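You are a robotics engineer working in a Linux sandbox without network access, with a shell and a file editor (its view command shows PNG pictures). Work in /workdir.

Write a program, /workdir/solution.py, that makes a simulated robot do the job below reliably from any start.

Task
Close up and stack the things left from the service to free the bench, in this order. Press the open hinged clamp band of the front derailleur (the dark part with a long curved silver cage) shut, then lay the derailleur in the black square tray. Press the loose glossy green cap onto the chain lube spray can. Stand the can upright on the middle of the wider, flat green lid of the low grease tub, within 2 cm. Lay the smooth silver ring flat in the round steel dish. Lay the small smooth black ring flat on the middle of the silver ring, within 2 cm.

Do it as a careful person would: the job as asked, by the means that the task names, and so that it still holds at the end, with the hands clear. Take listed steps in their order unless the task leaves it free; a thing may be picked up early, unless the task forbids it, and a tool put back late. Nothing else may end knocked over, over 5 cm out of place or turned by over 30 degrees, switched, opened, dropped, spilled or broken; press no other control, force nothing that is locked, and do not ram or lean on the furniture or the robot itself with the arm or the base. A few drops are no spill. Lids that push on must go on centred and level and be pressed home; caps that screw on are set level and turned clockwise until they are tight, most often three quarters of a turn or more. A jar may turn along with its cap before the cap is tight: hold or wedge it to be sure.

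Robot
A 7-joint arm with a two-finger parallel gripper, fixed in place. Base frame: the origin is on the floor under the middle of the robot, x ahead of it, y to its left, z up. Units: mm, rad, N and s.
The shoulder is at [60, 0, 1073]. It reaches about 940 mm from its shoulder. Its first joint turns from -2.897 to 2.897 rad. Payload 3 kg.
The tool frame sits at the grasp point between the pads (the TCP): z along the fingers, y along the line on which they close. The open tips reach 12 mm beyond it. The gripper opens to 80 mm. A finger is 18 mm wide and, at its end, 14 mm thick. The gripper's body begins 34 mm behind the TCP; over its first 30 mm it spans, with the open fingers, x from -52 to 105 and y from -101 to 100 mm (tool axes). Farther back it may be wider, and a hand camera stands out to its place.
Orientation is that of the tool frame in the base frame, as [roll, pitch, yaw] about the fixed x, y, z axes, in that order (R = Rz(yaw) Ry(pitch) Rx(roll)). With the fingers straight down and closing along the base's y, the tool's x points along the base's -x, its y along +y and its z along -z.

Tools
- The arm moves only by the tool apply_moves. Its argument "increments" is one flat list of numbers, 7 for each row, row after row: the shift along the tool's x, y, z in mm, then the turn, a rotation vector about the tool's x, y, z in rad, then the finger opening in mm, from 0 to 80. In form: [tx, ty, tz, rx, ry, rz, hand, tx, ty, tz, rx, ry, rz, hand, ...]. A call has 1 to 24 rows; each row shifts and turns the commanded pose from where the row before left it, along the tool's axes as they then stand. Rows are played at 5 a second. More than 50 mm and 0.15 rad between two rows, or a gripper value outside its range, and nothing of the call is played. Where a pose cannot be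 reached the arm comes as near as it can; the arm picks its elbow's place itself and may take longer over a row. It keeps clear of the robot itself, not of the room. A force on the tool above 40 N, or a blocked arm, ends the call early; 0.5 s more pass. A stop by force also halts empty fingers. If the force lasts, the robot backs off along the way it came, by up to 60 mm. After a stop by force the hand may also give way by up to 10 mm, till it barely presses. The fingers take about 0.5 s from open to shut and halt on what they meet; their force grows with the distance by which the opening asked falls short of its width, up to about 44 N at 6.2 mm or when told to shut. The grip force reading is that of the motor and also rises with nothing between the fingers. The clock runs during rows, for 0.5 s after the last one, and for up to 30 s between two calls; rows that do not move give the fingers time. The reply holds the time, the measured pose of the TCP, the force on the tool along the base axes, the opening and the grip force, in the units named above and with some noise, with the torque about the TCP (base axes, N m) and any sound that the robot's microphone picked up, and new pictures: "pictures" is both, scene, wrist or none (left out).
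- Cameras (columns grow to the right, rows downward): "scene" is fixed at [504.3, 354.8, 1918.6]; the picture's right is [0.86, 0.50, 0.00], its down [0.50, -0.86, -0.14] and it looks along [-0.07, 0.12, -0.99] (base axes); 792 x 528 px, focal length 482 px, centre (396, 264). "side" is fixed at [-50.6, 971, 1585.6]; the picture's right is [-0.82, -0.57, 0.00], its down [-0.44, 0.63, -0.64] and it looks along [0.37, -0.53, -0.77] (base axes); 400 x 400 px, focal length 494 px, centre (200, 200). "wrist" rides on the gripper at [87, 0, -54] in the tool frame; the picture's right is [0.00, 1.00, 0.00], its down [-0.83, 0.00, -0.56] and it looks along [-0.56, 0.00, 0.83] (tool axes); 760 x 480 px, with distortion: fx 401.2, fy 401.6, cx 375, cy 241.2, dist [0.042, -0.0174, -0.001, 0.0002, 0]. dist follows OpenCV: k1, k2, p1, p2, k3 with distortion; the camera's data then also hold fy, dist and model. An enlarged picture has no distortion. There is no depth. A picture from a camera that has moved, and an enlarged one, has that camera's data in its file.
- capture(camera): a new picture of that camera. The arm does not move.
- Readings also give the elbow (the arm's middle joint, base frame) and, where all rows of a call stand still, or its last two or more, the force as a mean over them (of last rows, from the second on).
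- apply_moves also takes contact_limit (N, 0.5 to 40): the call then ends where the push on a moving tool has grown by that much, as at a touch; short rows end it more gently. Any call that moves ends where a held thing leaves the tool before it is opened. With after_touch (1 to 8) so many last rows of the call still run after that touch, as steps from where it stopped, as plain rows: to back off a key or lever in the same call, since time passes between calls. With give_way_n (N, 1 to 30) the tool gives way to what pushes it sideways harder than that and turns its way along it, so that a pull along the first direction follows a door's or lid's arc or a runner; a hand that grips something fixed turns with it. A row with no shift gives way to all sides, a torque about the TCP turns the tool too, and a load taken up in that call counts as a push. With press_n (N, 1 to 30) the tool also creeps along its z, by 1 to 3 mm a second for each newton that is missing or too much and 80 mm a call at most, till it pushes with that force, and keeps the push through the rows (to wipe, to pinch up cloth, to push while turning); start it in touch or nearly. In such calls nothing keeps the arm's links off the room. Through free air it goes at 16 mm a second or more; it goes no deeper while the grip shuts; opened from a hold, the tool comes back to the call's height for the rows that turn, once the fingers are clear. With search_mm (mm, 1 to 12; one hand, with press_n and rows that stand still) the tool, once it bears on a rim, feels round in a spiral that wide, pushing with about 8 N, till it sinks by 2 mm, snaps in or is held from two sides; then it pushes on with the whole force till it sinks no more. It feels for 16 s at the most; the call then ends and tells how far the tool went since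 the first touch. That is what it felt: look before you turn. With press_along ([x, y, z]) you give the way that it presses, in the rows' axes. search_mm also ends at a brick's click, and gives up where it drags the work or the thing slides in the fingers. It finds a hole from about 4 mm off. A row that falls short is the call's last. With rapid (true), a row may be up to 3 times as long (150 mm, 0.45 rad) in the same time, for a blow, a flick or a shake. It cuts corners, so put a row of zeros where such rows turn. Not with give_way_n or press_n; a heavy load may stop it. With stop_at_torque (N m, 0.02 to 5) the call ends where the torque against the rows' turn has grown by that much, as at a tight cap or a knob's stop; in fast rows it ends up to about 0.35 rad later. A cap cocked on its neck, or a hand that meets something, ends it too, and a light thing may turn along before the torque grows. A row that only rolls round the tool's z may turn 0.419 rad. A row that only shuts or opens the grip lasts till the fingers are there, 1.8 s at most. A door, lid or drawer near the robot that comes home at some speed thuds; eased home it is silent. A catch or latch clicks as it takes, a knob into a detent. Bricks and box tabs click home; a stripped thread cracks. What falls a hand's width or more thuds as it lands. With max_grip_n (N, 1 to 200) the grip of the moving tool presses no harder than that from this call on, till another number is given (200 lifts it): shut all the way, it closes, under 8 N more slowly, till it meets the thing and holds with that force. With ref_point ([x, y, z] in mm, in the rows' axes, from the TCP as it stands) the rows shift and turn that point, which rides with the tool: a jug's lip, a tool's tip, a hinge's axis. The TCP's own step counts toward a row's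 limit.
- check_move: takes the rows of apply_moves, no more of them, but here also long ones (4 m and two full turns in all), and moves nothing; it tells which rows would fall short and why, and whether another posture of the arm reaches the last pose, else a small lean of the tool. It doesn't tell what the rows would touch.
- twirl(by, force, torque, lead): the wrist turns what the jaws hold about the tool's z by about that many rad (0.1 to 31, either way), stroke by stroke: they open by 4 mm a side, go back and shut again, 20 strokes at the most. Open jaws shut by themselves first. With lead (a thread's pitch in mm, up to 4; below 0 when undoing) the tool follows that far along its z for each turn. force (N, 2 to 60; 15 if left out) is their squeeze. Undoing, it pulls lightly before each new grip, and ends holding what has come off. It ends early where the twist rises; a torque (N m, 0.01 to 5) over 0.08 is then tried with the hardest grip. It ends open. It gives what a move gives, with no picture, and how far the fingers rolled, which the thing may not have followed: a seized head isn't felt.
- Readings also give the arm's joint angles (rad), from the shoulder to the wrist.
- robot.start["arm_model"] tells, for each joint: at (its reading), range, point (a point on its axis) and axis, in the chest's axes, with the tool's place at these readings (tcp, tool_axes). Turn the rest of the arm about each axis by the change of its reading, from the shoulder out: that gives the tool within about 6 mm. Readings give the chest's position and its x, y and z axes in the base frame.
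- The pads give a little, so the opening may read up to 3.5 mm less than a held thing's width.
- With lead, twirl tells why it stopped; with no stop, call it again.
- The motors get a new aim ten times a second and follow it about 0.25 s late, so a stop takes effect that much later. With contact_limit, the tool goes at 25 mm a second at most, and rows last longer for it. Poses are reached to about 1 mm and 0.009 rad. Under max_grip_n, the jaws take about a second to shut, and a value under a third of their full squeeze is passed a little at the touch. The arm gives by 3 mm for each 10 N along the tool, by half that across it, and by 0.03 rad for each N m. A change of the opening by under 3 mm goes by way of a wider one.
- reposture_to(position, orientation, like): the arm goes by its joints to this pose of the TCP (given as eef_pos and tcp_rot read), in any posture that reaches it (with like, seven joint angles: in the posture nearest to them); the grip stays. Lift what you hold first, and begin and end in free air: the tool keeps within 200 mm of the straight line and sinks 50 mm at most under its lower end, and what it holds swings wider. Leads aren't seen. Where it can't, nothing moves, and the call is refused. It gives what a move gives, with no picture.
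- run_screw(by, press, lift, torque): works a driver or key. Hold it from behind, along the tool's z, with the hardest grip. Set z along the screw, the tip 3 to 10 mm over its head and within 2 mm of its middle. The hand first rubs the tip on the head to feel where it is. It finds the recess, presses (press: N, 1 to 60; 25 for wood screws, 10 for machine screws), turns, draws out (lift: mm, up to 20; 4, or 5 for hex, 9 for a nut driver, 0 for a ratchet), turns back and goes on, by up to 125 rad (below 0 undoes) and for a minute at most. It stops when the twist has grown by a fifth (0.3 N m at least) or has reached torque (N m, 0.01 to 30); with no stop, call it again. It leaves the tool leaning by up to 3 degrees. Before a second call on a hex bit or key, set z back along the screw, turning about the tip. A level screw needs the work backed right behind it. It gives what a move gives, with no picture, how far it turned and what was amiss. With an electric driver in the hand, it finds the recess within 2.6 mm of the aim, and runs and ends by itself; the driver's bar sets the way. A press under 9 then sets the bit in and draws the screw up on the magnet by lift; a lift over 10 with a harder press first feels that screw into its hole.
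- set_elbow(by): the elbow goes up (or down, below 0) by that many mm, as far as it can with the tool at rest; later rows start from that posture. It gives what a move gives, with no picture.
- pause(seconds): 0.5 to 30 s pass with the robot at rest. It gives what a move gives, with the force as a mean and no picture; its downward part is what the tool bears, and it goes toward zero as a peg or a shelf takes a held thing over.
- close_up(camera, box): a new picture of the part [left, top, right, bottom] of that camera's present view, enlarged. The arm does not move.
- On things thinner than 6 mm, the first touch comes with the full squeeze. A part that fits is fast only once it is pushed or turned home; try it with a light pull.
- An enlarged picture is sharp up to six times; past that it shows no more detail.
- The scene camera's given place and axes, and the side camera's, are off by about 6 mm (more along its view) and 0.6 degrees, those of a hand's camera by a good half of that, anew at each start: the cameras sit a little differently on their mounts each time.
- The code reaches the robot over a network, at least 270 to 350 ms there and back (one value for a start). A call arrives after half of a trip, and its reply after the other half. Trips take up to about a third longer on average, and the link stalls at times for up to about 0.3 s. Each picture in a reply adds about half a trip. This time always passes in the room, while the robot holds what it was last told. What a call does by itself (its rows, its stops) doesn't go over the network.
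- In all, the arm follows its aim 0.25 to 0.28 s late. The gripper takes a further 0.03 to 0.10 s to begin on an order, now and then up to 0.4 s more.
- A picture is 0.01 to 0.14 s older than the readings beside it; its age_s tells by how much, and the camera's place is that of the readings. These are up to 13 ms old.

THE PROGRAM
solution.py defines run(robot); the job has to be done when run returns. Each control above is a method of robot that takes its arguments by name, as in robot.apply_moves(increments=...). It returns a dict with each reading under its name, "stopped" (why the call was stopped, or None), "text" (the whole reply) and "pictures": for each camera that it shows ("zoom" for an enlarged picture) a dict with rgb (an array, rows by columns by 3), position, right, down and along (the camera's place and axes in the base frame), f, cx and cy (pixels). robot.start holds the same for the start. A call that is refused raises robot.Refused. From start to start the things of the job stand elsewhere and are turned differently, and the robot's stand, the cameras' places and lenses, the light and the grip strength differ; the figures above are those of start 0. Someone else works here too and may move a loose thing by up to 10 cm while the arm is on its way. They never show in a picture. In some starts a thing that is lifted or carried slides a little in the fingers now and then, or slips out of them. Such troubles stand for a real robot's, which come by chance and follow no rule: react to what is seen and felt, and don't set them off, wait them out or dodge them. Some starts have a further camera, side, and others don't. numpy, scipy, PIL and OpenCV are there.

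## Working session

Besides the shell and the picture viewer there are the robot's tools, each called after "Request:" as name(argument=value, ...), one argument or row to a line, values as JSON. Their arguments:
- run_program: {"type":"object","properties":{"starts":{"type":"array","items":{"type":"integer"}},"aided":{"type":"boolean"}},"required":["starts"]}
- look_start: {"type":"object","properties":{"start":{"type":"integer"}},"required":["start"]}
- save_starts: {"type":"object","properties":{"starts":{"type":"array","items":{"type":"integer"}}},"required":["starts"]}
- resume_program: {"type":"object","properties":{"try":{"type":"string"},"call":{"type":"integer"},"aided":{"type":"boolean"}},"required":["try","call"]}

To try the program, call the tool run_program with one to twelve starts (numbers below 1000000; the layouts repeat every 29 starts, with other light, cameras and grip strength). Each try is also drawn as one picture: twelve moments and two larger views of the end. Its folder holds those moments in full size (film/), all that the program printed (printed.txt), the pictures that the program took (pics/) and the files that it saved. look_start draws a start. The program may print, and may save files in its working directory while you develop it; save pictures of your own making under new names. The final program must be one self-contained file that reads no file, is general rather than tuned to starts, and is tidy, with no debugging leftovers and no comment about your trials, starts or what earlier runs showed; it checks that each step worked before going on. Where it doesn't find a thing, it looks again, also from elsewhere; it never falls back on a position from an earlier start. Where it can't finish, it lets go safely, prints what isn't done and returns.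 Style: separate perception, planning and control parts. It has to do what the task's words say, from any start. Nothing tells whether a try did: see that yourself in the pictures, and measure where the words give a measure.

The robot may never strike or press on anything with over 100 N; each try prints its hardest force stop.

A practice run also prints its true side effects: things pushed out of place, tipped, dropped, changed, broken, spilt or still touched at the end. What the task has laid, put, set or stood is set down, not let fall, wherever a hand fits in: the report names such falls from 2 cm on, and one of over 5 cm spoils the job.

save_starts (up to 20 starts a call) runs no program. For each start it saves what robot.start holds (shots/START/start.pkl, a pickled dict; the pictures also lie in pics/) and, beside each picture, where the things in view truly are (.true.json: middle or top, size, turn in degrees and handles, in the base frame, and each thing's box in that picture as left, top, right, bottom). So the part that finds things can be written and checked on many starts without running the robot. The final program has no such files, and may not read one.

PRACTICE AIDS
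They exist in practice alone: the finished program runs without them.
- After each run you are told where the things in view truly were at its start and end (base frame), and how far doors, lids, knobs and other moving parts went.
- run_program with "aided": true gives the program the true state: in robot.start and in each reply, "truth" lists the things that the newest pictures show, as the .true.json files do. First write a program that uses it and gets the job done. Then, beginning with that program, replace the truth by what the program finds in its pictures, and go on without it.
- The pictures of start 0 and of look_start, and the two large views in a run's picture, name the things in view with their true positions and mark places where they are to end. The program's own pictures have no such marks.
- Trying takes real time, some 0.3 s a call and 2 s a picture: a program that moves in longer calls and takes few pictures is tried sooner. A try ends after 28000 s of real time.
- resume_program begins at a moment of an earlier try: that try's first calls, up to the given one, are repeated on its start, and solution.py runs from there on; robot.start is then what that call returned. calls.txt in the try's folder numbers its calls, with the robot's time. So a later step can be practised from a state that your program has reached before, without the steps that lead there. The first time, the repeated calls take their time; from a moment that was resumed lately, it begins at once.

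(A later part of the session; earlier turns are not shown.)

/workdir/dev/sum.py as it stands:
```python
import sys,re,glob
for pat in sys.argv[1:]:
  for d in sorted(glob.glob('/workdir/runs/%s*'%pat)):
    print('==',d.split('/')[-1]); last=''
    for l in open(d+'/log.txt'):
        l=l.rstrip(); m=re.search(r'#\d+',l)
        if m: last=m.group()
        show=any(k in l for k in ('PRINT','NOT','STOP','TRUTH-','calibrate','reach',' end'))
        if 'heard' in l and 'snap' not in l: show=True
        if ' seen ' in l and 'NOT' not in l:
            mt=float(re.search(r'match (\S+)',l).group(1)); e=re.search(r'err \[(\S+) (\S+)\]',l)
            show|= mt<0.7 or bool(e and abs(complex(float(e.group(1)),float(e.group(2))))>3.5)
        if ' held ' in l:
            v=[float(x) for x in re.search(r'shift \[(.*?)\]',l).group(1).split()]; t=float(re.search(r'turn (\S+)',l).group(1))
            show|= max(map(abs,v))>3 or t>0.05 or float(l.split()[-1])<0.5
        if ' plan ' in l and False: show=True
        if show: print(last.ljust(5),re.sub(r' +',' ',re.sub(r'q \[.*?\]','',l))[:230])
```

Request:
run_program(
  starts=[1,2,3,4,5,6],
  aided=true,
)

```text
start 1: the program ran to its end; ended at 232 s after 81 calls; force stops 0; side effects: none; picture: runs/011_start1/film.png
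truly, at the start (base frame, mm): derailleur clamp band middle [412.0, -450.0, 798.0], turned to 100.0 degrees (shut 0.0, open 100.0); front derailleur middle [417.0, -494.0, 778.0], turned -137.0 degrees; gear tray top [310.0, -693.0, 763.0], turned 40.0 degrees; chain lube can middle [940.0, -6.0, 841.0], turned 137.0 degrees; grease tub lid middle [781.0, -202.0, 802.0], turned -135.0 degrees; headset cup middle [506.0, -420.0, 766.0], turned 17.0 degrees; parts dish top [598.0, -288.0, 774.0], turned 174.0 degrees; headset spacer middle [556.0, -466.0, 765.0], turned 21.0 degrees
truly, at the end (base frame, mm): derailleur clamp band middle [437.0, -476.0, 786.0], turned to -0.0 degrees (shut 0.0, open 100.0); front derailleur middle [417.0, -494.0, 778.0], turned -137.0 degrees; gear tray top [310.0, -693.0, 763.0], turned 40.0 degrees; chain lube can middle [940.0, -6.0, 841.0], turned 137.0 degrees; grease tub lid middle [781.0, -202.0, 802.0], turned -135.0 degrees; headset cup middle [506.0, -420.0, 766.0], turned 17.0 degrees; parts dish top [598.0, -288.0, 774.0], turned 174.0 degrees; headset spacer middle [556.0, -466.0, 765.0], turned 21.0 degrees; derailleur cage middle [383.0, -507.0, 802.0], slid to -0.0 (shut 0.0, open 12.0); derailleur cable arm middle [450.0, -576.0, 798.0], turned to -0.0 degrees (shut 0.0, open 25.0); gear tray middle [310.0, -693.0, 777.0], turned 40.0 degrees; 16-tooth sprocket middle [580.0, -594.0, 761.0], turned -135.0 degrees; jockey wheel middle [370.0, -721.0, 767.0], turned 160.0 degrees; steel parts dish middle [598.0, -288.0, 781.0], turned 174.0 degrees; worn brake pad middle [660.0, -508.0, 765.0], turned -145.0 degrees; jockey wheel middle [320.0, -771.0, 767.0], turned 140.0 degrees
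truly, parts that move: derailleur clamp band turns from 0 (shut) to 100 (open) degrees: 100 at the start, -0 to 100 on the way, -0 at the end; derailleur cage slides from 0 (shut) to 12 (open) mm: -0 at the start, -0 to -0 on the way, -0 at the end; derailleur cable arm turns from 0 (shut) to 25 (open) degrees: -0 at the start, -0 to -0 on the way, -0 at the end; left pedal spindle turns from 0 (shut) to 360 (open) degrees: -0 at the start, -0 to -0 on the way, -0 at the end
press the clamp band shut: it does not hold yet
press the clamp band shut: it does not hold yet
press the clamp band shut: it does not hold yet
press the clamp band shut: it does not hold yet
press the clamp band shut: it does not hold yet
Stopping: could not press the clamp band shut
Not done: press the clamp band shut; lay the derailleur in the tray; press the cap onto the can; stand the can on the grease tub; lay the silver ring in the dish; lay the black ring on the silver ring

start 2: the program ran to its end; ended at 429 s after 182 calls; force stops 0; side effects: none; picture: runs/011_start2/film.png
truly, at the start (base frame, mm): derailleur clamp band middle [518.0, -469.0, 798.0], turned to 100.0 degrees (shut 0.0, open 100.0); front derailleur middle [510.0, -513.0, 778.0], turned -153.0 degrees; gear tray top [443.0, -692.0, 763.0], turned 127.0 degrees; chain lube can middle [946.0, 64.0, 841.0], turned 96.0 degrees; grease tub lid middle [817.0, -166.0, 802.0], turned -135.0 degrees; headset cup middle [600.0, -425.0, 766.0], turned 5.0 degrees; parts dish top [610.0, -233.0, 774.0], turned -119.0 degrees; headset spacer middle [478.0, -400.0, 765.0], turned 24.0 degrees; lid middle [707.0, -85.0, 783.0], turned -135.0 degrees
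truly, at the end (base frame, mm): derailleur clamp band middle [428.0, -675.0, 790.0], turned to -0.0 degrees (shut 0.0, open 100.0); front derailleur middle [435.0, -702.0, 782.0], turned -74.0 degrees; gear tray top [443.0, -692.0, 763.0], turned 127.0 degrees; chain lube can middle [816.0, -168.0, 890.0], turned 50.0 degrees; grease tub lid middle [817.0, -166.0, 802.0], turned -135.0 degrees; headset cup middle [613.0, -236.0, 780.0], turned 19.0 degrees; parts dish top [610.0, -233.0, 774.0], turned -119.0 degrees; headset spacer middle [613.0, -236.0, 791.0], turned 41.0 degrees; lid middle [816.0, -168.0, 962.0], turned -76.0 degrees; steel parts dish middle [610.0, -233.0, 781.0], turned -119.0 degrees; grease tub middle [817.0, -166.0, 782.0], turned -135.0 degrees; left pedal middle [785.0, -389.0, 772.0], turned -123.0 degrees; left pedal spindle middle [754.0, -436.0, 772.0], turned to -0.0 degrees (shut 0.0, open 360.0); worn brake pad middle [695.0, -473.0, 765.0], turned -145.0 degrees; new brake pad middle [736.0, -516.0, 765.0], turned -136.0 degrees; tyre lever middle [926.0, -273.0, 764.0], turned -51.0 degrees
truly, parts that move: derailleur clamp band turns from 0 (shut) to 100 (open) degrees: 100 at the start, -0 to 100 on the way, -0 at the end; derailleur cage slides from 0 (shut) to 12 (open) mm: -0 at the start, -0 to -0 on the way, -0 at the end; derailleur cable arm turns from 0 (shut) to 25 (open) degrees: -0 at the start, -0 to -0 on the way, -0 at the end; left pedal spindle turns from 0 (shut) to 360 (open) degrees: -0 at the start, -0 to -0 on the way, -0 at the end; kickstand foot slides from 0 (shut) to 40 (open) mm: 0 at the start, 0 to 0 on the way, 0 at the end; kickstand lock collar turns from 0 (shut) to 180 (open) degrees: -0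 at the start, -0 to -0 on the way, -0 at the end; bell lever turns from 0 (shut) to 20 (open) degrees: -0 at the start, -0 to -0 on the way, -0 at the end; lamp key slides from 0 (shut) to 2 (open) mm: -0 at the start, -0 to -0 on the way, -0 at the end
All steps are done.

start 3: the program ran to its end; ended at 842 s after 329 calls; force stops 0; side effects: lubricant can/cap on the floor; picture: runs/011_start3/film.png
truly, at the start (base frame, mm): derailleur clamp band middle [742.0, -6.0, 798.0], turned to 100.0 degrees (shut 0.0, open 100.0); front derailleur middle [706.0, -31.0, 778.0], turned 163.0 degrees; gear tray top [791.0, -240.0, 763.0], turned 170.0 degrees; chain lube can middle [561.0, 667.0, 841.0], turned 141.0 degrees; grease tub lid middle [695.0, 460.0, 802.0], turned -90.0 degrees; headset cup middle [507.0, 118.0, 766.0], turned -84.0 degrees; parts dish top [662.0, 312.0, 774.0], turned -4.0 degrees; headset spacer middle [506.0, -51.0, 765.0], turned 81.0 degrees; derailleur cage middle [678.0, -7.0, 802.0], slid to -0.0 (shut 0.0, open 12.0); derailleur cable arm middle [652.0, -100.0, 798.0], turned to -0.0 degrees (shut 0.0, open 25.0)
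truly, at the end (base frame, mm): derailleur clamp band middle [795.0, -239.0, 796.0], turned to 16.9 degrees (shut 0.0, open 100.0); front derailleur middle [780.0, -262.0, 782.0], turned -131.0 degrees; gear tray top [791.0, -240.0, 763.0], turned 170.0 degrees; chain lube can middle [561.0, 667.0, 841.0], turned 141.0 degrees; grease tub lid middle [695.0, 460.0, 802.0], turned -90.0 degrees; headset cup middle [507.0, 118.0, 766.0], turned -84.0 degrees; parts dish top [662.0, 312.0, 774.0], turned -4.0 degrees; headset spacer middle [506.0, -51.0, 765.0], turned 81.0 degrees
truly, parts that move: derailleur clamp band turns from 0 (shut) to 100 (open) degrees: 100 at the start, -0 to 100 on the way, 16.9 at the end; derailleur cage slides from 0 (shut) to 12 (open) mm: -0 at the start, -0 to -0 on the way, -0 at the end; derailleur cable arm turns from 0 (shut) to 25 (open) degrees: -0 at the start, -0 to -0 on the way, -0 at the end; kickstand foot slides from 0 (shut) to 40 (open) mm: 0 at the start, 0 to 0 on the way, 0 at the end; kickstand lock collar turns from 0 (shut) to 180 (open) degrees: -0 at the start, -0 to -0 on the way, -0 at the end; left pedal spindle turns from 0 (shut) to 360 (open) degrees: -0 at the start, -0 to -0 on the way, -0 at the end; bell lever turns from 0 (shut) to 20 (open) degrees: -0 at the start, -0 to -0 on the way, -0 at the end; right pedal spindle turns from 0 (shut) to 360 (open) degrees: -0 at the start, -0 to -0 on the way, -0 at the end
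press the cap onto the can: the green cap did not come to rest where it should
press the cap onto the can: the green cap did not come to rest where it should
press the cap onto the can: the green cap did not come to rest where it should
press the cap onto the can: the green cap did not come to rest where it should
Stopping: the green cap was not found
Not done: press the cap onto the can; stand the can on the grease tub; lay the silver ring in the dish; lay the black ring on the silver ring

start 4: the program ran to its end; ended at 537 s after 227 calls; force stops 0; side effects: none; picture: runs/011_start4/film.png
truly, at the start (base frame, mm): derailleur clamp band middle [517.0, 486.0, 798.0], turned to 100.0 degrees (shut 0.0, open 100.0); front derailleur middle [494.0, 448.0, 778.0], turned -173.0 degrees; gear tray top [718.0, 312.0, 763.0], turned 145.0 degrees; chain lube can middle [11.0, 847.0, 841.0], turned 28.0 degrees; grease tub lid middle [166.0, 746.0, 802.0], turned -45.0 degrees; headset cup middle [384.0, 395.0, 766.0], turned 43.0 degrees; parts dish top [215.0, 526.0, 774.0], turned -127.0 degrees; headset spacer middle [390.0, 573.0, 765.0], turned 163.0 degrees; derailleur cable arm middle [472.0, 363.0, 798.0], turned to -0.0 degrees (shut 0.0, open 25.0); derailleur cage middle [458.0, 458.0, 802.0], slid to -0.0 (shut 0.0, open 12.0); steel parts dish middle [215.0, 526.0, 781.0], turned -127.0 degrees; 16-tooth sprocket middle [559.0, 544.0, 761.0], turned -45.0 degrees; worn brake pad middle [473.0, 624.0, 765.0], turned -55.0 degrees
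truly, at the end (base frame, mm): derailleur clamp band middle [696.0, 291.0, 791.0], turned to 4.0 degrees (shut 0.0, open 100.0); front derailleur middle [721.0, 303.0, 782.0], turned 26.0 degrees; gear tray top [718.0, 312.0, 763.0], turned 145.0 degrees; chain lube can middle [168.0, 749.0, 890.0], turned -4.0 degrees; grease tub lid middle [166.0, 746.0, 802.0], turned -45.0 degrees; headset cup middle [215.0, 524.0, 780.0], turned 73.0 degrees; parts dish top [215.0, 526.0, 774.0], turned -127.0 degrees; headset spacer middle [216.0, 525.0, 791.0], turned 178.0 degrees; lid middle [168.0, 749.0, 962.0], turned -2.0 degrees; steel parts dish middle [215.0, 526.0, 781.0], turned -127.0 degrees; grease tub middle [166.0, 746.0, 782.0], turned -45.0 degrees; left pedal middle [389.0, 714.0, 772.0], turned -33.0 degrees; left pedal spindle middle [436.0, 684.0, 772.0], turned to -0.0 degrees (shut 0.0, open 360.0); worn brake pad middle [473.0, 624.0, 765.0], turned -55.0 degrees; new brake pad middle [516.0, 665.0, 765.0], turned -46.0 degrees; tyre lever middle [273.0, 856.0, 764.0], turned 39.0 degrees
truly, parts that move: derailleur clamp band turns from 0 (shut) to 100 (open) degrees: 100 at the start, -0 to 100 on the way, 4 at the end; derailleur cable arm turns from 0 (shut) to 25 (open) degrees: -0 at the start, -0 to -0 on the way, -0 at the end; derailleur cage slides from 0 (shut) to 12 (open) mm: -0 at the start, -0 to -0 on the way, -0 at the end; left pedal spindle turns from 0 (shut) to 360 (open) degrees: -0 at the start, -0 to -0 on the way, -0 at the end; kickstand foot slides from 0 (shut) to 40 (open) mm: 0 at the start, 0 to 0 on the way, 0 at the end; kickstand lock collar turns from 0 (shut) to 180 (open) degrees: -0 at the start, -0 to -0 on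 the way, -0 at the end; bell lever turns from 0 (shut) to 20 (open) degrees: -0 at the start, -0 to -0 on the way, -0 at the end; lamp key slides from 0 (shut) to 2 (open) mm: -0 at the start, -0 to -0 on the way, -0 at the end
press the cap onto the can: the hand met something on its way
All steps are done.

start 5: the program ran to its end; ended at 472 s after 191 calls; force stops 0; side effects: none; picture: runs/011_start5/film.png
truly, at the start (base frame, mm): derailleur clamp band middle [650.0, 389.0, 798.0], turned to 100.0 degrees (shut 0.0, open 100.0); front derailleur middle [607.0, 376.0, 778.0], turned 145.0 degrees; gear tray top [799.0, 319.0, 763.0], turned -145.0 degrees; chain lube can middle [21.0, 803.0, 841.0], turned 5.0 degrees; grease tub lid middle [237.0, 746.0, 802.0], turned -45.0 degrees; headset cup middle [389.0, 365.0, 766.0], turned -134.0 degrees; parts dish top [341.0, 501.0, 774.0], turned 152.0 degrees; headset spacer middle [497.0, 353.0, 765.0], turned -170.0 degrees; steel parts dish middle [341.0, 501.0, 781.0], turned 152.0 degrees; derailleur cable arm middle [535.0, 327.0, 798.0], turned to -0.0 degrees (shut 0.0, open 25.0); derailleur cage middle [588.0, 407.0, 802.0], slid to -0.0 (shut 0.0, open 12.0)
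truly, at the end (base frame, mm): derailleur clamp band middle [650.0, 389.0, 798.0], turned to 100.0 degrees (shut 0.0, open 100.0); front derailleur middle [607.0, 376.0, 778.0], turned 145.0 degrees; gear tray top [799.0, 319.0, 763.0], turned -145.0 degrees; chain lube can middle [21.0, 803.0, 841.0], turned 5.0 degrees; grease tub lid middle [237.0, 746.0, 802.0], turned -45.0 degrees; headset cup middle [389.0, 365.0, 766.0], turned -134.0 degrees; parts dish top [341.0, 501.0, 774.0], turned 152.0 degrees; headset spacer middle [497.0, 353.0, 765.0], turned -170.0 degrees; derailleur cable arm middle [535.0, 327.0, 798.0], turned to -0.0 degrees (shut 0.0, open 25.0); derailleur cage middle [588.0, 407.0, 802.0], slid to -0.0 (shut 0.0, open 12.0); jockey wheel middle [742.0, 353.0, 767.0], turned -25.0 degrees; gear tray middle [799.0, 319.0, 777.0], turned -145.0 degrees; jockey wheel middle [796.0, 397.0, 767.0], turned -45.0 degrees; 16-tooth sprocket middle [629.0, 544.0, 761.0], turned -45.0 degrees; steel parts dish middle [341.0, 501.0, 781.0], turned 152.0 degrees; worn brake pad middle [543.0, 624.0, 765.0], turned -55.0 degrees
truly, parts that move: derailleur clamp band turns from 0 (shut) to 100 (open) degrees: 100 at the start, 100 to 100 on the way, 100 at the end; derailleur cable arm turns from 0 (shut) to 25 (open) degrees: -0 at the start, -0 to -0 on the way, -0 at the end; derailleur cage slides from 0 (shut) to 12 (open) mm: -0 at the start, -0 to -0 on the way, -0 at the end; left pedal spindle turns from 0 (shut) to 360 (open) degrees: -0 at the start, -0 to -0 on the way, -0 at the end
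press the clamp band shut: the derailleur was not where it had just been seen
press the clamp band shut: the derailleur was not where it had just been seen
press the clamp band shut: the derailleur was not where it had just been seen
press the clamp band shut: the derailleur was not where it had just been seen
press the clamp band shut: the derailleur was not where it had just been seen
Stopping: could not press the clamp band shut
Not done: press the clamp band shut; lay the derailleur in the tray; press the cap onto the can; stand the can on the grease tub; lay the silver ring in the dish; lay the black ring on the silver ring

start 6: the program ran to its end; ended at 431 s after 188 calls; force stops 0; side effects: none; picture: runs/011_start6/film.png
truly, at the start (base frame, mm): derailleur clamp band middle [466.0, 218.0, 798.0], turned to 100.0 degrees (shut 0.0, open 100.0); front derailleur middle [509.0, 227.0, 778.0], turned -40.0 degrees; gear tray top [747.0, 199.0, 763.0], turned 49.0 degrees; chain lube can middle [9.0, 740.0, 841.0], turned 146.0 degrees; grease tub lid middle [202.0, 569.0, 802.0], turned -45.0 degrees; headset cup middle [429.0, 160.0, 766.0], turned 101.0 degrees; parts dish top [281.0, 373.0, 774.0], turned 162.0 degrees; headset spacer middle [457.0, 326.0, 765.0], turned -117.0 degrees; derailleur cage middle [526.0, 194.0, 802.0], slid to -0.0 (shut 0.0, open 12.0); derailleur cable arm middle [586.0, 269.0, 798.0], turned to -0.0 degrees (shut 0.0, open 25.0)
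truly, at the end (base frame, mm): derailleur clamp band middle [466.0, 218.0, 798.0], turned to 100.0 degrees (shut 0.0, open 100.0); front derailleur middle [509.0, 227.0, 778.0], turned -40.0 degrees; gear tray top [747.0, 199.0, 763.0], turned 49.0 degrees; chain lube can middle [9.0, 740.0, 841.0], turned 146.0 degrees; grease tub lid middle [202.0, 569.0, 802.0], turned -45.0 degrees; headset cup middle [429.0, 160.0, 766.0], turned 101.0 degrees; parts dish top [281.0, 373.0, 774.0], turned 162.0 degrees; headset spacer middle [457.0, 326.0, 765.0], turned -117.0 degrees; derailleur cage middle [526.0, 194.0, 802.0], slid to -0.0 (shut 0.0, open 12.0); derailleur cable arm middle [586.0, 269.0, 798.0], turned to -0.0 degrees (shut 0.0, open 25.0); 16-tooth sprocket middle [594.0, 368.0, 761.0], turned -45.0 degrees; steel parts dish middle [281.0, 373.0, 781.0], turned 162.0 degrees; worn brake pad middle [508.0, 448.0, 765.0], turned -55.0 degrees; gear tray middle [747.0, 199.0, 777.0], turned 49.0 degrees; jockey wheel middle [769.0, 125.0, 767.0], turned 150.0 degrees; new brake pad middle [551.0, 488.0, 765.0], turned -46.0 degrees
truly, parts that move: derailleur clamp band turns from 0 (shut) to 100 (open) degrees: 100 at the start, 100 to 100 on the way, 100 at the end; derailleur cage slides from 0 (shut) to 12 (open) mm: -0 at the start, -0 to -0 on the way, -0 at the end; derailleur cable arm turns from 0 (shut) to 25 (open) degrees: -0 at the start, -0 to -0 on the way, -0 at the end; left pedal spindle turns from 0 (shut) to 360 (open) degrees: -0 at the start, -0 to -0 on the way, -0 at the end
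press the clamp band shut: the derailleur was not where it had just been seen
press the clamp band shut: the derailleur was not where it had just been seen
press the clamp band shut: the derailleur was not where it had just been seen
press the clamp band shut: the derailleur was not where it had just been seen
press the clamp band shut: the derailleur was not where it had just been seen
Stopping: could not press the clamp band shut
Not done: press the clamp band shut; lay the derailleur in the tray; press the cap onto the can; stand the can on the grease tub; lay the silver ring in the dish; lay the black ring on the silver ring
```

```bash
cd /workdir && ls && ls runs && wc -l src/*.py && python dev/sum.py 011 | head -200
```

```text
dev
pics
runs
shots
solution.py
src
start0
view
003_start0
004_start0
005_start0
006_start0
007_start0
008_start0
009_start8
010_start0
011_start1
011_start2
011_start3
011_start4
011_start5
011_start6
  118 src/p0_geometry.py
  621 src/p1_perception.py
  300 src/p2_planning.py
  308 src/p3_control.py
  152 src/p4_job.py
 1499 total
== 011_start1
#1     77 TRUTH-MOVED gear tray [310.0, -693.0, 777.0] 40.0 tilt 0 was [310.0, -693.0, 763.0]
#2     78 TRUTH-MOVED gear tray [310.0, -693.0, 763.0] 40.0 tilt None was [310.0, -693.0, 777.0]
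#2     78 TRUTH-MOVED gear tray [310.0, -693.0, 777.0] 40.0 tilt 0 was [310.0, -693.0, 763.0]
#3     79 TRUTH-MOVED gear tray [310.0, -693.0, 763.0] 40.0 tilt None was [310.0, -693.0, 777.0]
#3     79 TRUTH-MOVED gear tray [310.0, -693.0, 777.0] 40.0 tilt 0 was [310.0, -693.0, 763.0]
#5     83 TRUTH-MOVED gear tray [310.0, -693.0, 763.0] 40.0 tilt None was [310.0, -693.0, 777.0]
#5     83 TRUTH-MOVED gear tray [310.0, -693.0, 777.0] 40.0 tilt 0 was [310.0, -693.0, 763.0]
#6     83 TRUTH-MOVED gear tray [310.0, -693.0, 763.0] 40.0 tilt None was [310.0, -693.0, 777.0]
#6     83 TRUTH-MOVED gear tray [310.0, -693.0, 777.0] 40.0 tilt 0 was [310.0, -693.0, 763.0]
#8     86 TRUTH-MOVED gear tray [310.0, -693.0, 763.0] 40.0 tilt None was [310.0, -693.0, 777.0]
#8     86 TRUTH-MOVED gear tray [310.0, -693.0, 777.0] 40.0 tilt 0 was [310.0, -693.0, 763.0]
#9     87 TRUTH-MOVED gear tray [310.0, -693.0, 763.0] 40.0 tilt None was [310.0, -693.0, 777.0]
#9     87 TRUTH-MOVED gear tray [310.0, -693.0, 777.0] 40.0 tilt 0 was [310.0, -693.0, 763.0]
#10    88 TRUTH-MOVED gear tray [310.0, -693.0, 763.0] 40.0 tilt None was [310.0, -693.0, 777.0]
#10    88 TRUTH-MOVED gear tray [310.0, -693.0, 777.0] 40.0 tilt 0 was [310.0, -693.0, 763.0]
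#12    91 TRUTH-MOVED gear tray [310.0, -693.0, 763.0] 40.0 tilt None was [310.0, -693.0, 777.0]
#12    91 TRUTH-MOVED gear tray [310.0, -693.0, 777.0] 40.0 tilt 0 was [310.0, -693.0, 763.0]
#13    91 TRUTH-MOVED gear tray [310.0, -693.0, 763.0] 40.0 tilt None was [310.0, -693.0, 777.0]
#13    91 TRUTH-MOVED gear tray [310.0, -693.0, 777.0] 40.0 tilt 0 was [310.0, -693.0, 763.0]
#14    94 calibrate ('[-0.0 1.0 -10.1]', '[0.0028 0.0012 0.0015]', '758.28')
#15    98 TRUTH-MOVED gear tray [310.0, -693.0, 763.0] 40.0 tilt None was [310.0, -693.0, 777.0]
#15    98 TRUTH-MOVED gear tray [310.0, -693.0, 777.0] 40.0 tilt 0 was [310.0, -693.0, 763.0]
#16    99 TRUTH-MOVED gear tray [310.0, -693.0, 763.0] 40.0 tilt None was [310.0, -693.0, 777.0]
#16    99 TRUTH-MOVED gear tray [310.0, -693.0, 777.0] 40.0 tilt 0 was [310.0, -693.0, 763.0]
#17    105 seen derailleur [414.2 -497.6 758.3] yaw -137 tilt 0 match 0.64 share 0.99 err [-2.8 -3.6]
#18    107 TRUTH-MOVED gear tray [310.0, -693.0, 763.0] 40.0 tilt None was [310.0, -693.0, 777.0]
#18    107 TRUTH-MOVED gear tray [310.0, -693.0, 777.0] 40.0 tilt 0 was [310.0, -693.0, 763.0]
#19    109 TRUTH-MOVED gear tray [310.0, -693.0, 763.0] 40.0 tilt None was [310.0, -693.0, 777.0]
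#19    109 TRUTH-MOVED gear tray [310.0, -693.0, 777.0] 40.0 tilt 0 was [310.0, -693.0, 763.0]
#20    110 TRUTH-MOVED gear tray [310.0, -693.0, 763.0] 40.0 tilt None was [310.0, -693.0, 777.0]
#20    110 TRUTH-MOVED gear tray [310.0, -693.0, 777.0] 40.0 tilt 0 was [310.0, -693.0, 763.0]
#21    111 TRUTH-MOVED gear tray [310.0, -693.0, 763.0] 40.0 tilt None was [310.0, -693.0, 777.0]
#21    111 TRUTH-MOVED gear tray [310.0, -693.0, 777.0] 40.0 tilt 0 was [310.0, -693.0, 763.0]
#22    112 TRUTH-MOVED gear tray [310.0, -693.0, 763.0] 40.0 tilt None was [310.0, -693.0, 777.0]
#22    112 TRUTH-MOVED gear tray [310.0, -693.0, 777.0] 40.0 tilt 0 was [310.0, -693.0, 763.0]
#23    113 TRUTH-MOVED gear tray [310.0, -693.0, 763.0] 40.0 tilt None was [310.0, -693.0, 777.0]
#23    113 TRUTH-MOVED gear tray [310.0, -693.0, 777.0] 40.0 tilt 0 was [310.0, -693.0, 763.0]
#24    114 TRUTH-MOVED gear tray [310.0, -693.0, 763.0] 40.0 tilt None was [310.0, -693.0, 777.0]
#24    114 TRUTH-MOVED gear tray [310.0, -693.0, 777.0] 40.0 tilt 0 was [310.0, -693.0, 763.0]
#25    114 TRUTH-MOVED gear tray [310.0, -693.0, 763.0] 40.0 tilt None was [310.0, -693.0, 777.0]
#25    114 TRUTH-MOVED gear tray [310.0, -693.0, 777.0] 40.0 tilt 0 was [310.0, -693.0, 763.0]
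#26    115 TRUTH-MOVED gear tray [310.0, -693.0, 763.0] 40.0 tilt None was [310.0, -693.0, 777.0]
#26    115 TRUTH-MOVED gear tray [310.0, -693.0, 777.0] 40.0 tilt 0 was [310.0, -693.0, 763.0]
#27    122 PRINT press the clamp band shut: it does not hold yet
#28    127 TRUTH-MOVED gear tray [310.0, -693.0, 763.0] 40.0 tilt None was [310.0, -693.0, 777.0]
#28    127 TRUTH-MOVED gear tray [310.0, -693.0, 777.0] 40.0 tilt 0 was [310.0, -693.0, 763.0]
#29    128 TRUTH-MOVED gear tray [310.0, -693.0, 763.0] 40.0 tilt None was [310.0, -693.0, 777.0]
#29    128 TRUTH-MOVED gear tray [310.0, -693.0, 777.0] 40.0 tilt 0 was [310.0, -693.0, 763.0]
#30    133 seen derailleur [414.2 -496.7 758.3] yaw -137 tilt 0 match 0.66 share 1.00 err [-2.8 -3.7]
#31    135 TRUTH-MOVED gear tray [310.0, -693.0, 763.0] 40.0 tilt None was [310.0, -693.0, 777.0]
#31    135 TRUTH-MOVED gear tray [310.0, -693.0, 777.0] 40.0 tilt 0 was [310.0, -693.0, 763.0]
#32    138 TRUTH-MOVED gear tray [310.0, -693.0, 763.0] 40.0 tilt None was [310.0, -693.0, 777.0]
#32    138 TRUTH-MOVED gear tray [310.0, -693.0, 777.0] 40.0 tilt 0 was [310.0, -693.0, 763.0]
#33    139 TRUTH-MOVED gear tray [310.0, -693.0, 763.0] 40.0 tilt None was [310.0, -693.0, 777.0]
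#33    139 TRUTH-MOVED gear tray [310.0, -693.0, 777.0] 40.0 tilt 0 was [310.0, -693.0, 763.0]
#34    140 TRUTH-MOVED gear tray [310.0, -693.0, 763.0] 40.0 tilt None was [310.0, -693.0, 777.0]
#34    140 TRUTH-MOVED gear tray [310.0, -693.0, 777.0] 40.0 tilt 0 was [310.0, -693.0, 763.0]
#35    142 TRUTH-MOVED gear tray [310.0, -693.0, 763.0] 40.0 tilt None was [310.0, -693.0, 777.0]
#35    142 TRUTH-MOVED gear tray [310.0, -693.0, 777.0] 40.0 tilt 0 was [310.0, -693.0, 763.0]
#36    143 TRUTH-MOVED gear tray [310.0, -693.0, 763.0] 40.0 tilt None was [310.0, -693.0, 777.0]
#36    143 TRUTH-MOVED gear tray [310.0, -693.0, 777.0] 40.0 tilt 0 was [310.0, -693.0, 763.0]
#37    144 TRUTH-MOVED gear tray [310.0, -693.0, 763.0] 40.0 tilt None was [310.0, -693.0, 777.0]
#37    144 TRUTH-MOVED gear tray [310.0, -693.0, 777.0] 40.0 tilt 0 was [310.0, -693.0, 763.0]
#38    145 TRUTH-MOVED gear tray [310.0, -693.0, 763.0] 40.0 tilt None was [310.0, -693.0, 777.0]
#38    145 TRUTH-MOVED gear tray [310.0, -693.0, 777.0] 40.0 tilt 0 was [310.0, -693.0, 763.0]
#39    146 TRUTH-MOVED gear tray [310.0, -693.0, 763.0] 40.0 tilt None was [310.0, -693.0, 777.0]
#39    146 TRUTH-MOVED gear tray [310.0, -693.0, 777.0] 40.0 tilt 0 was [310.0, -693.0, 763.0]
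#40    151 PRINT press the clamp band shut: it does not hold yet
#41    156 TRUTH-MOVED gear tray [310.0, -693.0, 763.0] 40.0 tilt None was [310.0, -693.0, 777.0]
#41    156 TRUTH-MOVED gear tray [310.0, -693.0, 777.0] 40.0 tilt 0 was [310.0, -693.0, 763.0]
#42    156 TRUTH-MOVED gear tray [310.0, -693.0, 763.0] 40.0 tilt None was [310.0, -693.0, 777.0]
#42    156 TRUTH-MOVED gear tray [310.0, -693.0, 777.0] 40.0 tilt 0 was [310.0, -693.0, 763.0]
#43    160 seen derailleur [414.9 -495.2 758.3] yaw -136 tilt 0 match 0.63 share 1.00 err [-2.1 -2.2]
#44    162 TRUTH-MOVED gear tray [310.0, -693.0, 763.0] 40.0 tilt None was [310.0, -693.0, 777.0]
#44    162 TRUTH-MOVED gear tray [310.0, -693.0, 777.0] 40.0 tilt 0 was [310.0, -693.0, 763.0]
#45    164 TRUTH-MOVED gear tray [310.0, -693.0, 763.0] 40.0 tilt None was [310.0, -693.0, 777.0]
#45    164 TRUTH-MOVED gear tray [310.0, -693.0, 777.0] 40.0 tilt 0 was [310.0, -693.0, 763.0]
#46    164 TRUTH-MOVED gear tray [310.0, -693.0, 763.0] 40.0 tilt None was [310.0, -693.0, 777.0]
#46    164 TRUTH-MOVED gear tray [310.0, -693.0, 777.0] 40.0 tilt 0 was [310.0, -693.0, 763.0]
#47    165 TRUTH-MOVED gear tray [310.0, -693.0, 763.0] 40.0 tilt None was [310.0, -693.0, 777.0]
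#47    165 TRUTH-MOVED gear tray [310.0, -693.0, 777.0] 40.0 tilt 0 was [310.0, -693.0, 763.0]
#48    166 TRUTH-MOVED gear tray [310.0, -693.0, 763.0] 40.0 tilt None was [310.0, -693.0, 777.0]
#48    166 TRUTH-MOVED gear tray [310.0, -693.0, 777.0] 40.0 tilt 0 was [310.0, -693.0, 763.0]
#49    167 TRUTH-MOVED gear tray [310.0, -693.0, 763.0] 40.0 tilt None was [310.0, -693.0, 777.0]
#49    167 TRUTH-MOVED gear tray [310.0, -693.0, 777.0] 40.0 tilt 0 was [310.0, -693.0, 763.0]
#50    168 TRUTH-MOVED gear tray [310.0, -693.0, 763.0] 40.0 tilt None was [310.0, -693.0, 777.0]
#50    168 TRUTH-MOVED gear tray [310.0, -693.0, 777.0] 40.0 tilt 0 was [310.0, -693.0, 763.0]
#51    168 TRUTH-MOVED gear tray [310.0, -693.0, 763.0] 40.0 tilt None was [310.0, -693.0, 777.0]
#51    168 TRUTH-MOVED gear tray [310.0, -693.0, 777.0] 40.0 tilt 0 was [310.0, -693.0, 763.0]
#52    169 TRUTH-MOVED gear tray [310.0, -693.0, 763.0] 40.0 tilt None was [310.0, -693.0, 777.0]
#52    169 TRUTH-MOVED gear tray [310.0, -693.0, 777.0] 40.0 tilt 0 was [310.0, -693.0, 763.0]
#53    179 PRINT press the clamp band shut: it does not hold yet
#54    188 TRUTH-MOVED gear tray [310.0, -693.0, 763.0] 40.0 tilt None was [310.0, -693.0, 777.0]
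#54    188 TRUTH-MOVED gear tray [310.0, -693.0, 777.0] 40.0 tilt 0 was [310.0, -693.0, 763.0]
#55    190 TRUTH-MOVED gear tray [310.0, -693.0, 763.0] 40.0 tilt None was [310.0, -693.0, 777.0]
#55    190 TRUTH-MOVED gear tray [310.0, -693.0, 777.0] 40.0 tilt 0 was [310.0, -693.0, 763.0]
#56    197 seen derailleur [414.5 -497.7 758.3] yaw -137 tilt 0 match 0.65 share 1.00 err [-2.5 -3.7]
#57    199 TRUTH-MOVED gear tray [310.0, -693.0, 763.0] 40.0 tilt None was [310.0, -693.0, 777.0]
#57    199 TRUTH-MOVED gear tray [310.0, -693.0, 777.0] 40.0 tilt 0 was [310.0, -693.0, 763.0]
#58    199 TRUTH-MOVED gear tray [310.0, -693.0, 763.0] 40.0 tilt None was [310.0, -693.0, 777.0]
#58    199 TRUTH-MOVED gear tray [310.0, -693.0, 777.0] 40.0 tilt 0 was [310.0, -693.0, 763.0]
#59    201 TRUTH-MOVED gear tray [310.0, -693.0, 763.0] 40.0 tilt None was [310.0, -693.0, 777.0]
#59    201 TRUTH-MOVED gear tray [310.0, -693.0, 777.0] 40.0 tilt 0 was [310.0, -693.0, 763.0]
#60    202 TRUTH-MOVED gear tray [310.0, -693.0, 763.0] 40.0 tilt None was [310.0, -693.0, 777.0]
#60    202 TRUTH-MOVED gear tray [310.0, -693.0, 777.0] 40.0 tilt 0 was [310.0, -693.0, 763.0]
#61    202 TRUTH-MOVED gear tray [310.0, -693.0, 763.0] 40.0 tilt None was [310.0, -693.0, 777.0]
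#61    202 TRUTH-MOVED gear tray [310.0, -693.0, 777.0] 40.0 tilt 0 was [310.0, -693.0, 763.0]
#62    204 TRUTH-MOVED gear tray [310.0, -693.0, 763.0] 40.0 tilt None was [310.0, -693.0, 777.0]
#62    204 TRUTH-MOVED gear tray [310.0, -693.0, 777.0] 40.0 tilt 0 was [310.0, -693.0, 763.0]
#63    205 TRUTH-MOVED gear tray [310.0, -693.0, 763.0] 40.0 tilt None was [310.0, -693.0, 777.0]
#63    205 TRUTH-MOVED gear tray [310.0, -693.0, 777.0] 40.0 tilt 0 was [310.0, -693.0, 763.0]
#64    205 TRUTH-MOVED gear tray [310.0, -693.0, 763.0] 40.0 tilt None was [310.0, -693.0, 777.0]
#64    205 TRUTH-MOVED gear tray [310.0, -693.0, 777.0] 40.0 tilt 0 was [310.0, -693.0, 763.0]
#65    206 TRUTH-MOVED gear tray [310.0, -693.0, 763.0] 40.0 tilt None was [310.0, -693.0, 777.0]
#65    206 TRUTH-MOVED gear tray [310.0, -693.0, 777.0] 40.0 tilt 0 was [310.0, -693.0, 763.0]
#66    207 TRUTH-MOVED gear tray [310.0, -693.0, 763.0] 40.0 tilt None was [310.0, -693.0, 777.0]
#66    207 TRUTH-MOVED gear tray [310.0, -693.0, 777.0] 40.0 tilt 0 was [310.0, -693.0, 763.0]
#67    213 PRINT press the clamp band shut: it does not hold yet
#68    225 TRUTH-MOVED gear tray [310.0, -693.0, 763.0] 40.0 tilt None was [310.0, -693.0, 777.0]
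#68    225 TRUTH-MOVED gear tray [310.0, -693.0, 777.0] 40.0 tilt 0 was [310.0, -693.0, 763.0]
#69    226 TRUTH-MOVED gear tray [310.0, -693.0, 763.0] 40.0 tilt None was [310.0, -693.0, 777.0]
#69    226 TRUTH-MOVED gear tray [310.0, -693.0, 777.0] 40.0 tilt 0 was [310.0, -693.0, 763.0]
#70    227 TRUTH-MOVED gear tray [310.0, -693.0, 763.0] 40.0 tilt None was [310.0, -693.0, 777.0]
#70    227 TRUTH-MOVED gear tray [310.0, -693.0, 777.0] 40.0 tilt 0 was [310.0, -693.0, 763.0]
#71    236 seen derailleur [415.0 -496.1 758.3] yaw -137 tilt 0 match 0.66 share 1.00 err [-2.0 -2.1]
#72    239 TRUTH-MOVED gear tray [310.0, -693.0, 763.0] 40.0 tilt None was [310.0, -693.0, 777.0]
#72    239 TRUTH-MOVED gear tray [310.0, -693.0, 777.0] 40.0 tilt 0 was [310.0, -693.0, 763.0]
#73    241 TRUTH-MOVED gear tray [310.0, -693.0, 763.0] 40.0 tilt None was [310.0, -693.0, 777.0]
#73    241 TRUTH-MOVED gear tray [310.0, -693.0, 777.0] 40.0 tilt 0 was [310.0, -693.0, 763.0]
#74    242 TRUTH-MOVED gear tray [310.0, -693.0, 763.0] 40.0 tilt None was [310.0, -693.0, 777.0]
#74    242 TRUTH-MOVED gear tray [310.0, -693.0, 777.0] 40.0 tilt 0 was [310.0, -693.0, 763.0]
#75    243 TRUTH-MOVED gear tray [310.0, -693.0, 763.0] 40.0 tilt None was [310.0, -693.0, 777.0]
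#75    243 TRUTH-MOVED gear tray [310.0, -693.0, 777.0] 40.0 tilt 0 was [310.0, -693.0, 763.0]
#76    244 TRUTH-MOVED gear tray [310.0, -693.0, 763.0] 40.0 tilt None was [310.0, -693.0, 777.0]
#76    244 TRUTH-MOVED gear tray [310.0, -693.0, 777.0] 40.0 tilt 0 was [310.0, -693.0, 763.0]
#77    245 TRUTH-MOVED gear tray [310.0, -693.0, 763.0] 40.0 tilt None was [310.0, -693.0, 777.0]
#77    245 TRUTH-MOVED gear tray [310.0, -693.0, 777.0] 40.0 tilt 0 was [310.0, -693.0, 763.0]
#78    246 TRUTH-MOVED gear tray [310.0, -693.0, 763.0] 40.0 tilt None was [310.0, -693.0, 777.0]
#78    246 TRUTH-MOVED gear tray [310.0, -693.0, 777.0] 40.0 tilt 0 was [310.0, -693.0, 763.0]
#79    247 TRUTH-MOVED gear tray [310.0, -693.0, 763.0] 40.0 tilt None was [310.0, -693.0, 777.0]
#79    247 TRUTH-MOVED gear tray [310.0, -693.0, 777.0] 40.0 tilt 0 was [310.0, -693.0, 763.0]
#80    247 TRUTH-MOVED gear tray [310.0, -693.0, 763.0] 40.0 tilt None was [310.0, -693.0, 777.0]
#80    247 TRUTH-MOVED gear tray [310.0, -693.0, 777.0] 40.0 tilt 0 was [310.0, -693.0, 763.0]
#81    254 PRINT press the clamp band shut: it does not hold yet
#81    254 PRINT Stopping: could not press the clamp band shut
#81    254 PRINT Not done: press the clamp band shut; lay the derailleur in the tray; press the cap onto the can; stand the can on the grease tub; lay the silver ring in the dish; lay the black ring on the silver ring
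#81    254 end
== 011_start2
#2     74 TRUTH-MOVED gear tray [443.0, -692.0, 777.0] 127.0 tilt 0 was [443.0, -692.0, 763.0]
#3     75 TRUTH-MOVED gear tray [443.0, -692.0, 763.0] 127.0 tilt None was [443.0, -692.0, 777.0]
#3     75 TRUTH-MOVED gear tray [443.0, -692.0, 777.0] 127.0 tilt 0 was [443.0, -692.0, 763.0]
#5     77 TRUTH-MOVED gear tray [443.0, -692.0, 763.0] 127.0 tilt None was [443.0, -692.0, 777.0]
#5     77 TRUTH-MOVED gear tray [443.0, -692.0, 777.0] 127.0 tilt 0 was [443.0, -692.0, 763.0]
#6     79 TRUTH-MOVED gear tray [443.0, -692.0, 763.0] 127.0 tilt None was [443.0, -692.0, 777.0]
#6     79 TRUTH-MOVED gear tray [443.0, -692.0, 777.0] 127.0 tilt 0 was [443.0, -692.0, 763.0]
#7     79 TRUTH-MOVED gear tray [443.0, -692.0, 763.0] 127.0 tilt None was [443.0, -692.0, 777.0]
#7     79 TRUTH-MOVED gear tray [443.0, -692.0, 777.0] 127.0 tilt 0 was [443.0, -692.0, 763.0]
#9     84 TRUTH-MOVED gear tray [443.0, -692.0, 763.0] 127.0 tilt None was [443.0, -692.0, 777.0]
#9     84 TRUTH-MOVED gear tray [443.0, -692.0, 777.0] 127.0 tilt 0 was [443.0, -692.0, 763.0]
#10    85 TRUTH-MOVED gear tray [443.0, -692.0, 763.0] 127.0 tilt None was [443.0, -692.0, 777.0]
#10    85 TRUTH-MOVED gear tray [443.0, -692.0, 777.0] 127.0 tilt 0 was [443.0, -692.0, 763.0]
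#11    85 TRUTH-MOVED gear tray [443.0, -692.0, 763.0] 127.0 tilt None was [443.0, -692.0, 777.0]
#11    85 TRUTH-MOVED gear tray [443.0, -692.0, 777.0] 127.0 tilt 0 was [443.0, -692.0, 763.0]
#13    88 TRUTH-MOVED gear tray [443.0, -692.0, 763.0] 127.0 tilt None was [443.0, -692.0, 777.0]
#13    88 TRUTH-MOVED gear tray [443.0, -692.0, 777.0] 127.0 tilt 0 was [443.0, -692.0, 763.0]
#14    89 TRUTH-MOVED gear tray [443.0, -692.0, 763.0] 127.0 tilt None was [443.0, -692.0, 777.0]
#14    89 TRUTH-MOVED gear tray [443.0, -692.0, 777.0] 127.0 tilt 0 was [443.0, -692.0, 763.0]
#15    91 calibrate ('[2.2 2.1 0.6]', '[0.0003 0.0009 0.0008]', '759.44')
#16    95 TRUTH-MOVED gear tray [443.0, -692.0, 763.0] 127.0 tilt None was [443.0, -692.0, 777.0]
#27    111 TRUTH-MOVED gear tray [443.0, -692.0, 777.0] 127.0 tilt 0 was [443.0, -692.0, 763.0]
#28    111 TRUTH-MOVED gear tray [443.0, -692.0, 763.0] 127.0 tilt None was [443.0, -692.0, 777.0]
#28    111 TRUTH-MOVED gear tray [443.0, -692.0, 777.0] 127.0 tilt 0 was [443.0, -692.0, 763.0]
#30    117 TRUTH-MOVED gear tray [443.0, -692.0, 763.0] 127.0 tilt None was [443.0, -692.0, 777.0]
#30    117 TRUTH-MOVED gear tray [443.0, -692.0, 777.0] 127.0 tilt 0 was [443.0, -692.0, 763.0]
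#31    117 TRUTH-MOVED gear tray [443.0, -692.0, 763.0] 127.0 tilt None was [443.0, -692.0, 777.0]
#31    117 TRUTH-MOVED gear tray [443.0, -692.0, 777.0] 127.0 tilt 0 was [443.0, -692.0, 763.0]
#33    121 TRUTH-MOVED gear tray [443.0, -692.0, 763.0] 127.0 tilt None was [443.0, -692.0, 777.0]
#33    121 TRUTH-MOVED gear tray [443.0, -692.0, 777.0] 127.0 tilt 0 was [443.0, -692.0, 763.0]
#34    122 TRUTH-MOVED gear tray [443.0, -692.0, 763.0] 127.0 tilt None was [443.0, -692.0, 777.0]
#34    122 TRUTH-MOVED gear tray [443.0, -692.0, 777.0] 127.0 tilt 0 was [443.0, -692.0, 763.0]
#36    134 TRUTH-MOVED gear tray [443.0, -692.0, 763.0] 127.0 tilt None was [443.0, -692.0, 777.0]
#36    134 TRUTH-MOVED gear tray [443.0, -692.0, 777.0] 127.0 tilt 0 was [443.0, -692.0, 763.0]
#37    135 TRUTH-MOVED gear tray [443.0, -692.0, 763.0] 127.0 tilt None was [443.0, -692.0, 777.0]
#56    170 TRUTH-MOVED gear tray [443.0, -692.0, 763.0] 127.0 tilt None was [443.0, -692.0, 777.0]
#56    170 TRUTH-MOVED gear tray [443.0, -692.0, 777.0] 127.0 tilt 0 was [443.0, -692.0, 763.0]
#57    170 TRUTH-MOVED gear tray [443.0, -692.0, 763.0] 127.0 tilt None was [443.0, -692.0, 777.0]
#57    170 TRUTH-MOVED gear tray [443.0, -692.0, 777.0] 127.0 tilt 0 was [443.0, -692.0, 763.0]
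#59    187 TRUTH-MOVED gear tray [443.0, -692.0, 763.0] 127.0 tilt None was [443.0, -692.0, 777.0]
#62    194 seen spray can [949.2 66.2 759.4] yaw 0 tilt 0 match 0.78 share 1.00 err [3.2 2.2]
#112   310 held capped spray can shift [-7.4 -0.0 4.3] turn 0.010 match 0.61 -> 0.87
#153   372 TRUTH-MOVED gear tray [443.0, -692.0, 777.0] 127.0 tilt 0 was [443.0, -692.0, 763.0]
#154   372 TRUTH-MOVED gear tray [443.0, -692.0, 763.0] 127.0 tilt None was [443.0, -692.0, 777.0]
#154   372 TRUTH-MOVED gear tray [443.0, -692.0, 777.0] 127.0 tilt 0 was [443.0, -692.0, 763.0]
#156   378 TRUTH-MOVED gear tray [443.0, -692.0, 763.0] 127.0 tilt None was [443.0, -692.0, 777.0]
#157   379 TRUTH-MOVED gear tray [443.0, -692.0, 777.0] 127.0 tilt 0 was [443.0, -692.0, 763.0]
#158   380 TRUTH-MOVED gear tray [443.0, -692.0, 763.0] 127.0 tilt None was [443.0, -692.0, 777.0]
#158   380 TRUTH-MOVED headset spacer [414.0, -398.0, 765.0] 13.0 tilt 0 was [478.0, -400.0, 765.0]
#158   380 TRUTH-MOVED gear tray [443.0, -692.0, 777.0] 127.0 tilt 0 was [443.0, -692.0, 763.0]
#160   384 TRUTH-MOVED gear tray [443.0, -692.0, 763.0] 127.0 tilt None was [443.0, -692.0, 777.0]Traceback (most recent call last):
  File "/workdir/dev/sum.py", line 14, in <module>
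    v=[float(x) for x in re.search(r'shift \[(.*?)\]',l).group(1).split()]; t=float(re.search(r'turn (\S+)',l).group(1))
                         ^^^^^^^^^^^^^^^^^^^^^^^^^^^^^^^^^^^^^
AttributeError: 'NoneType' object has no attribute 'group'
```

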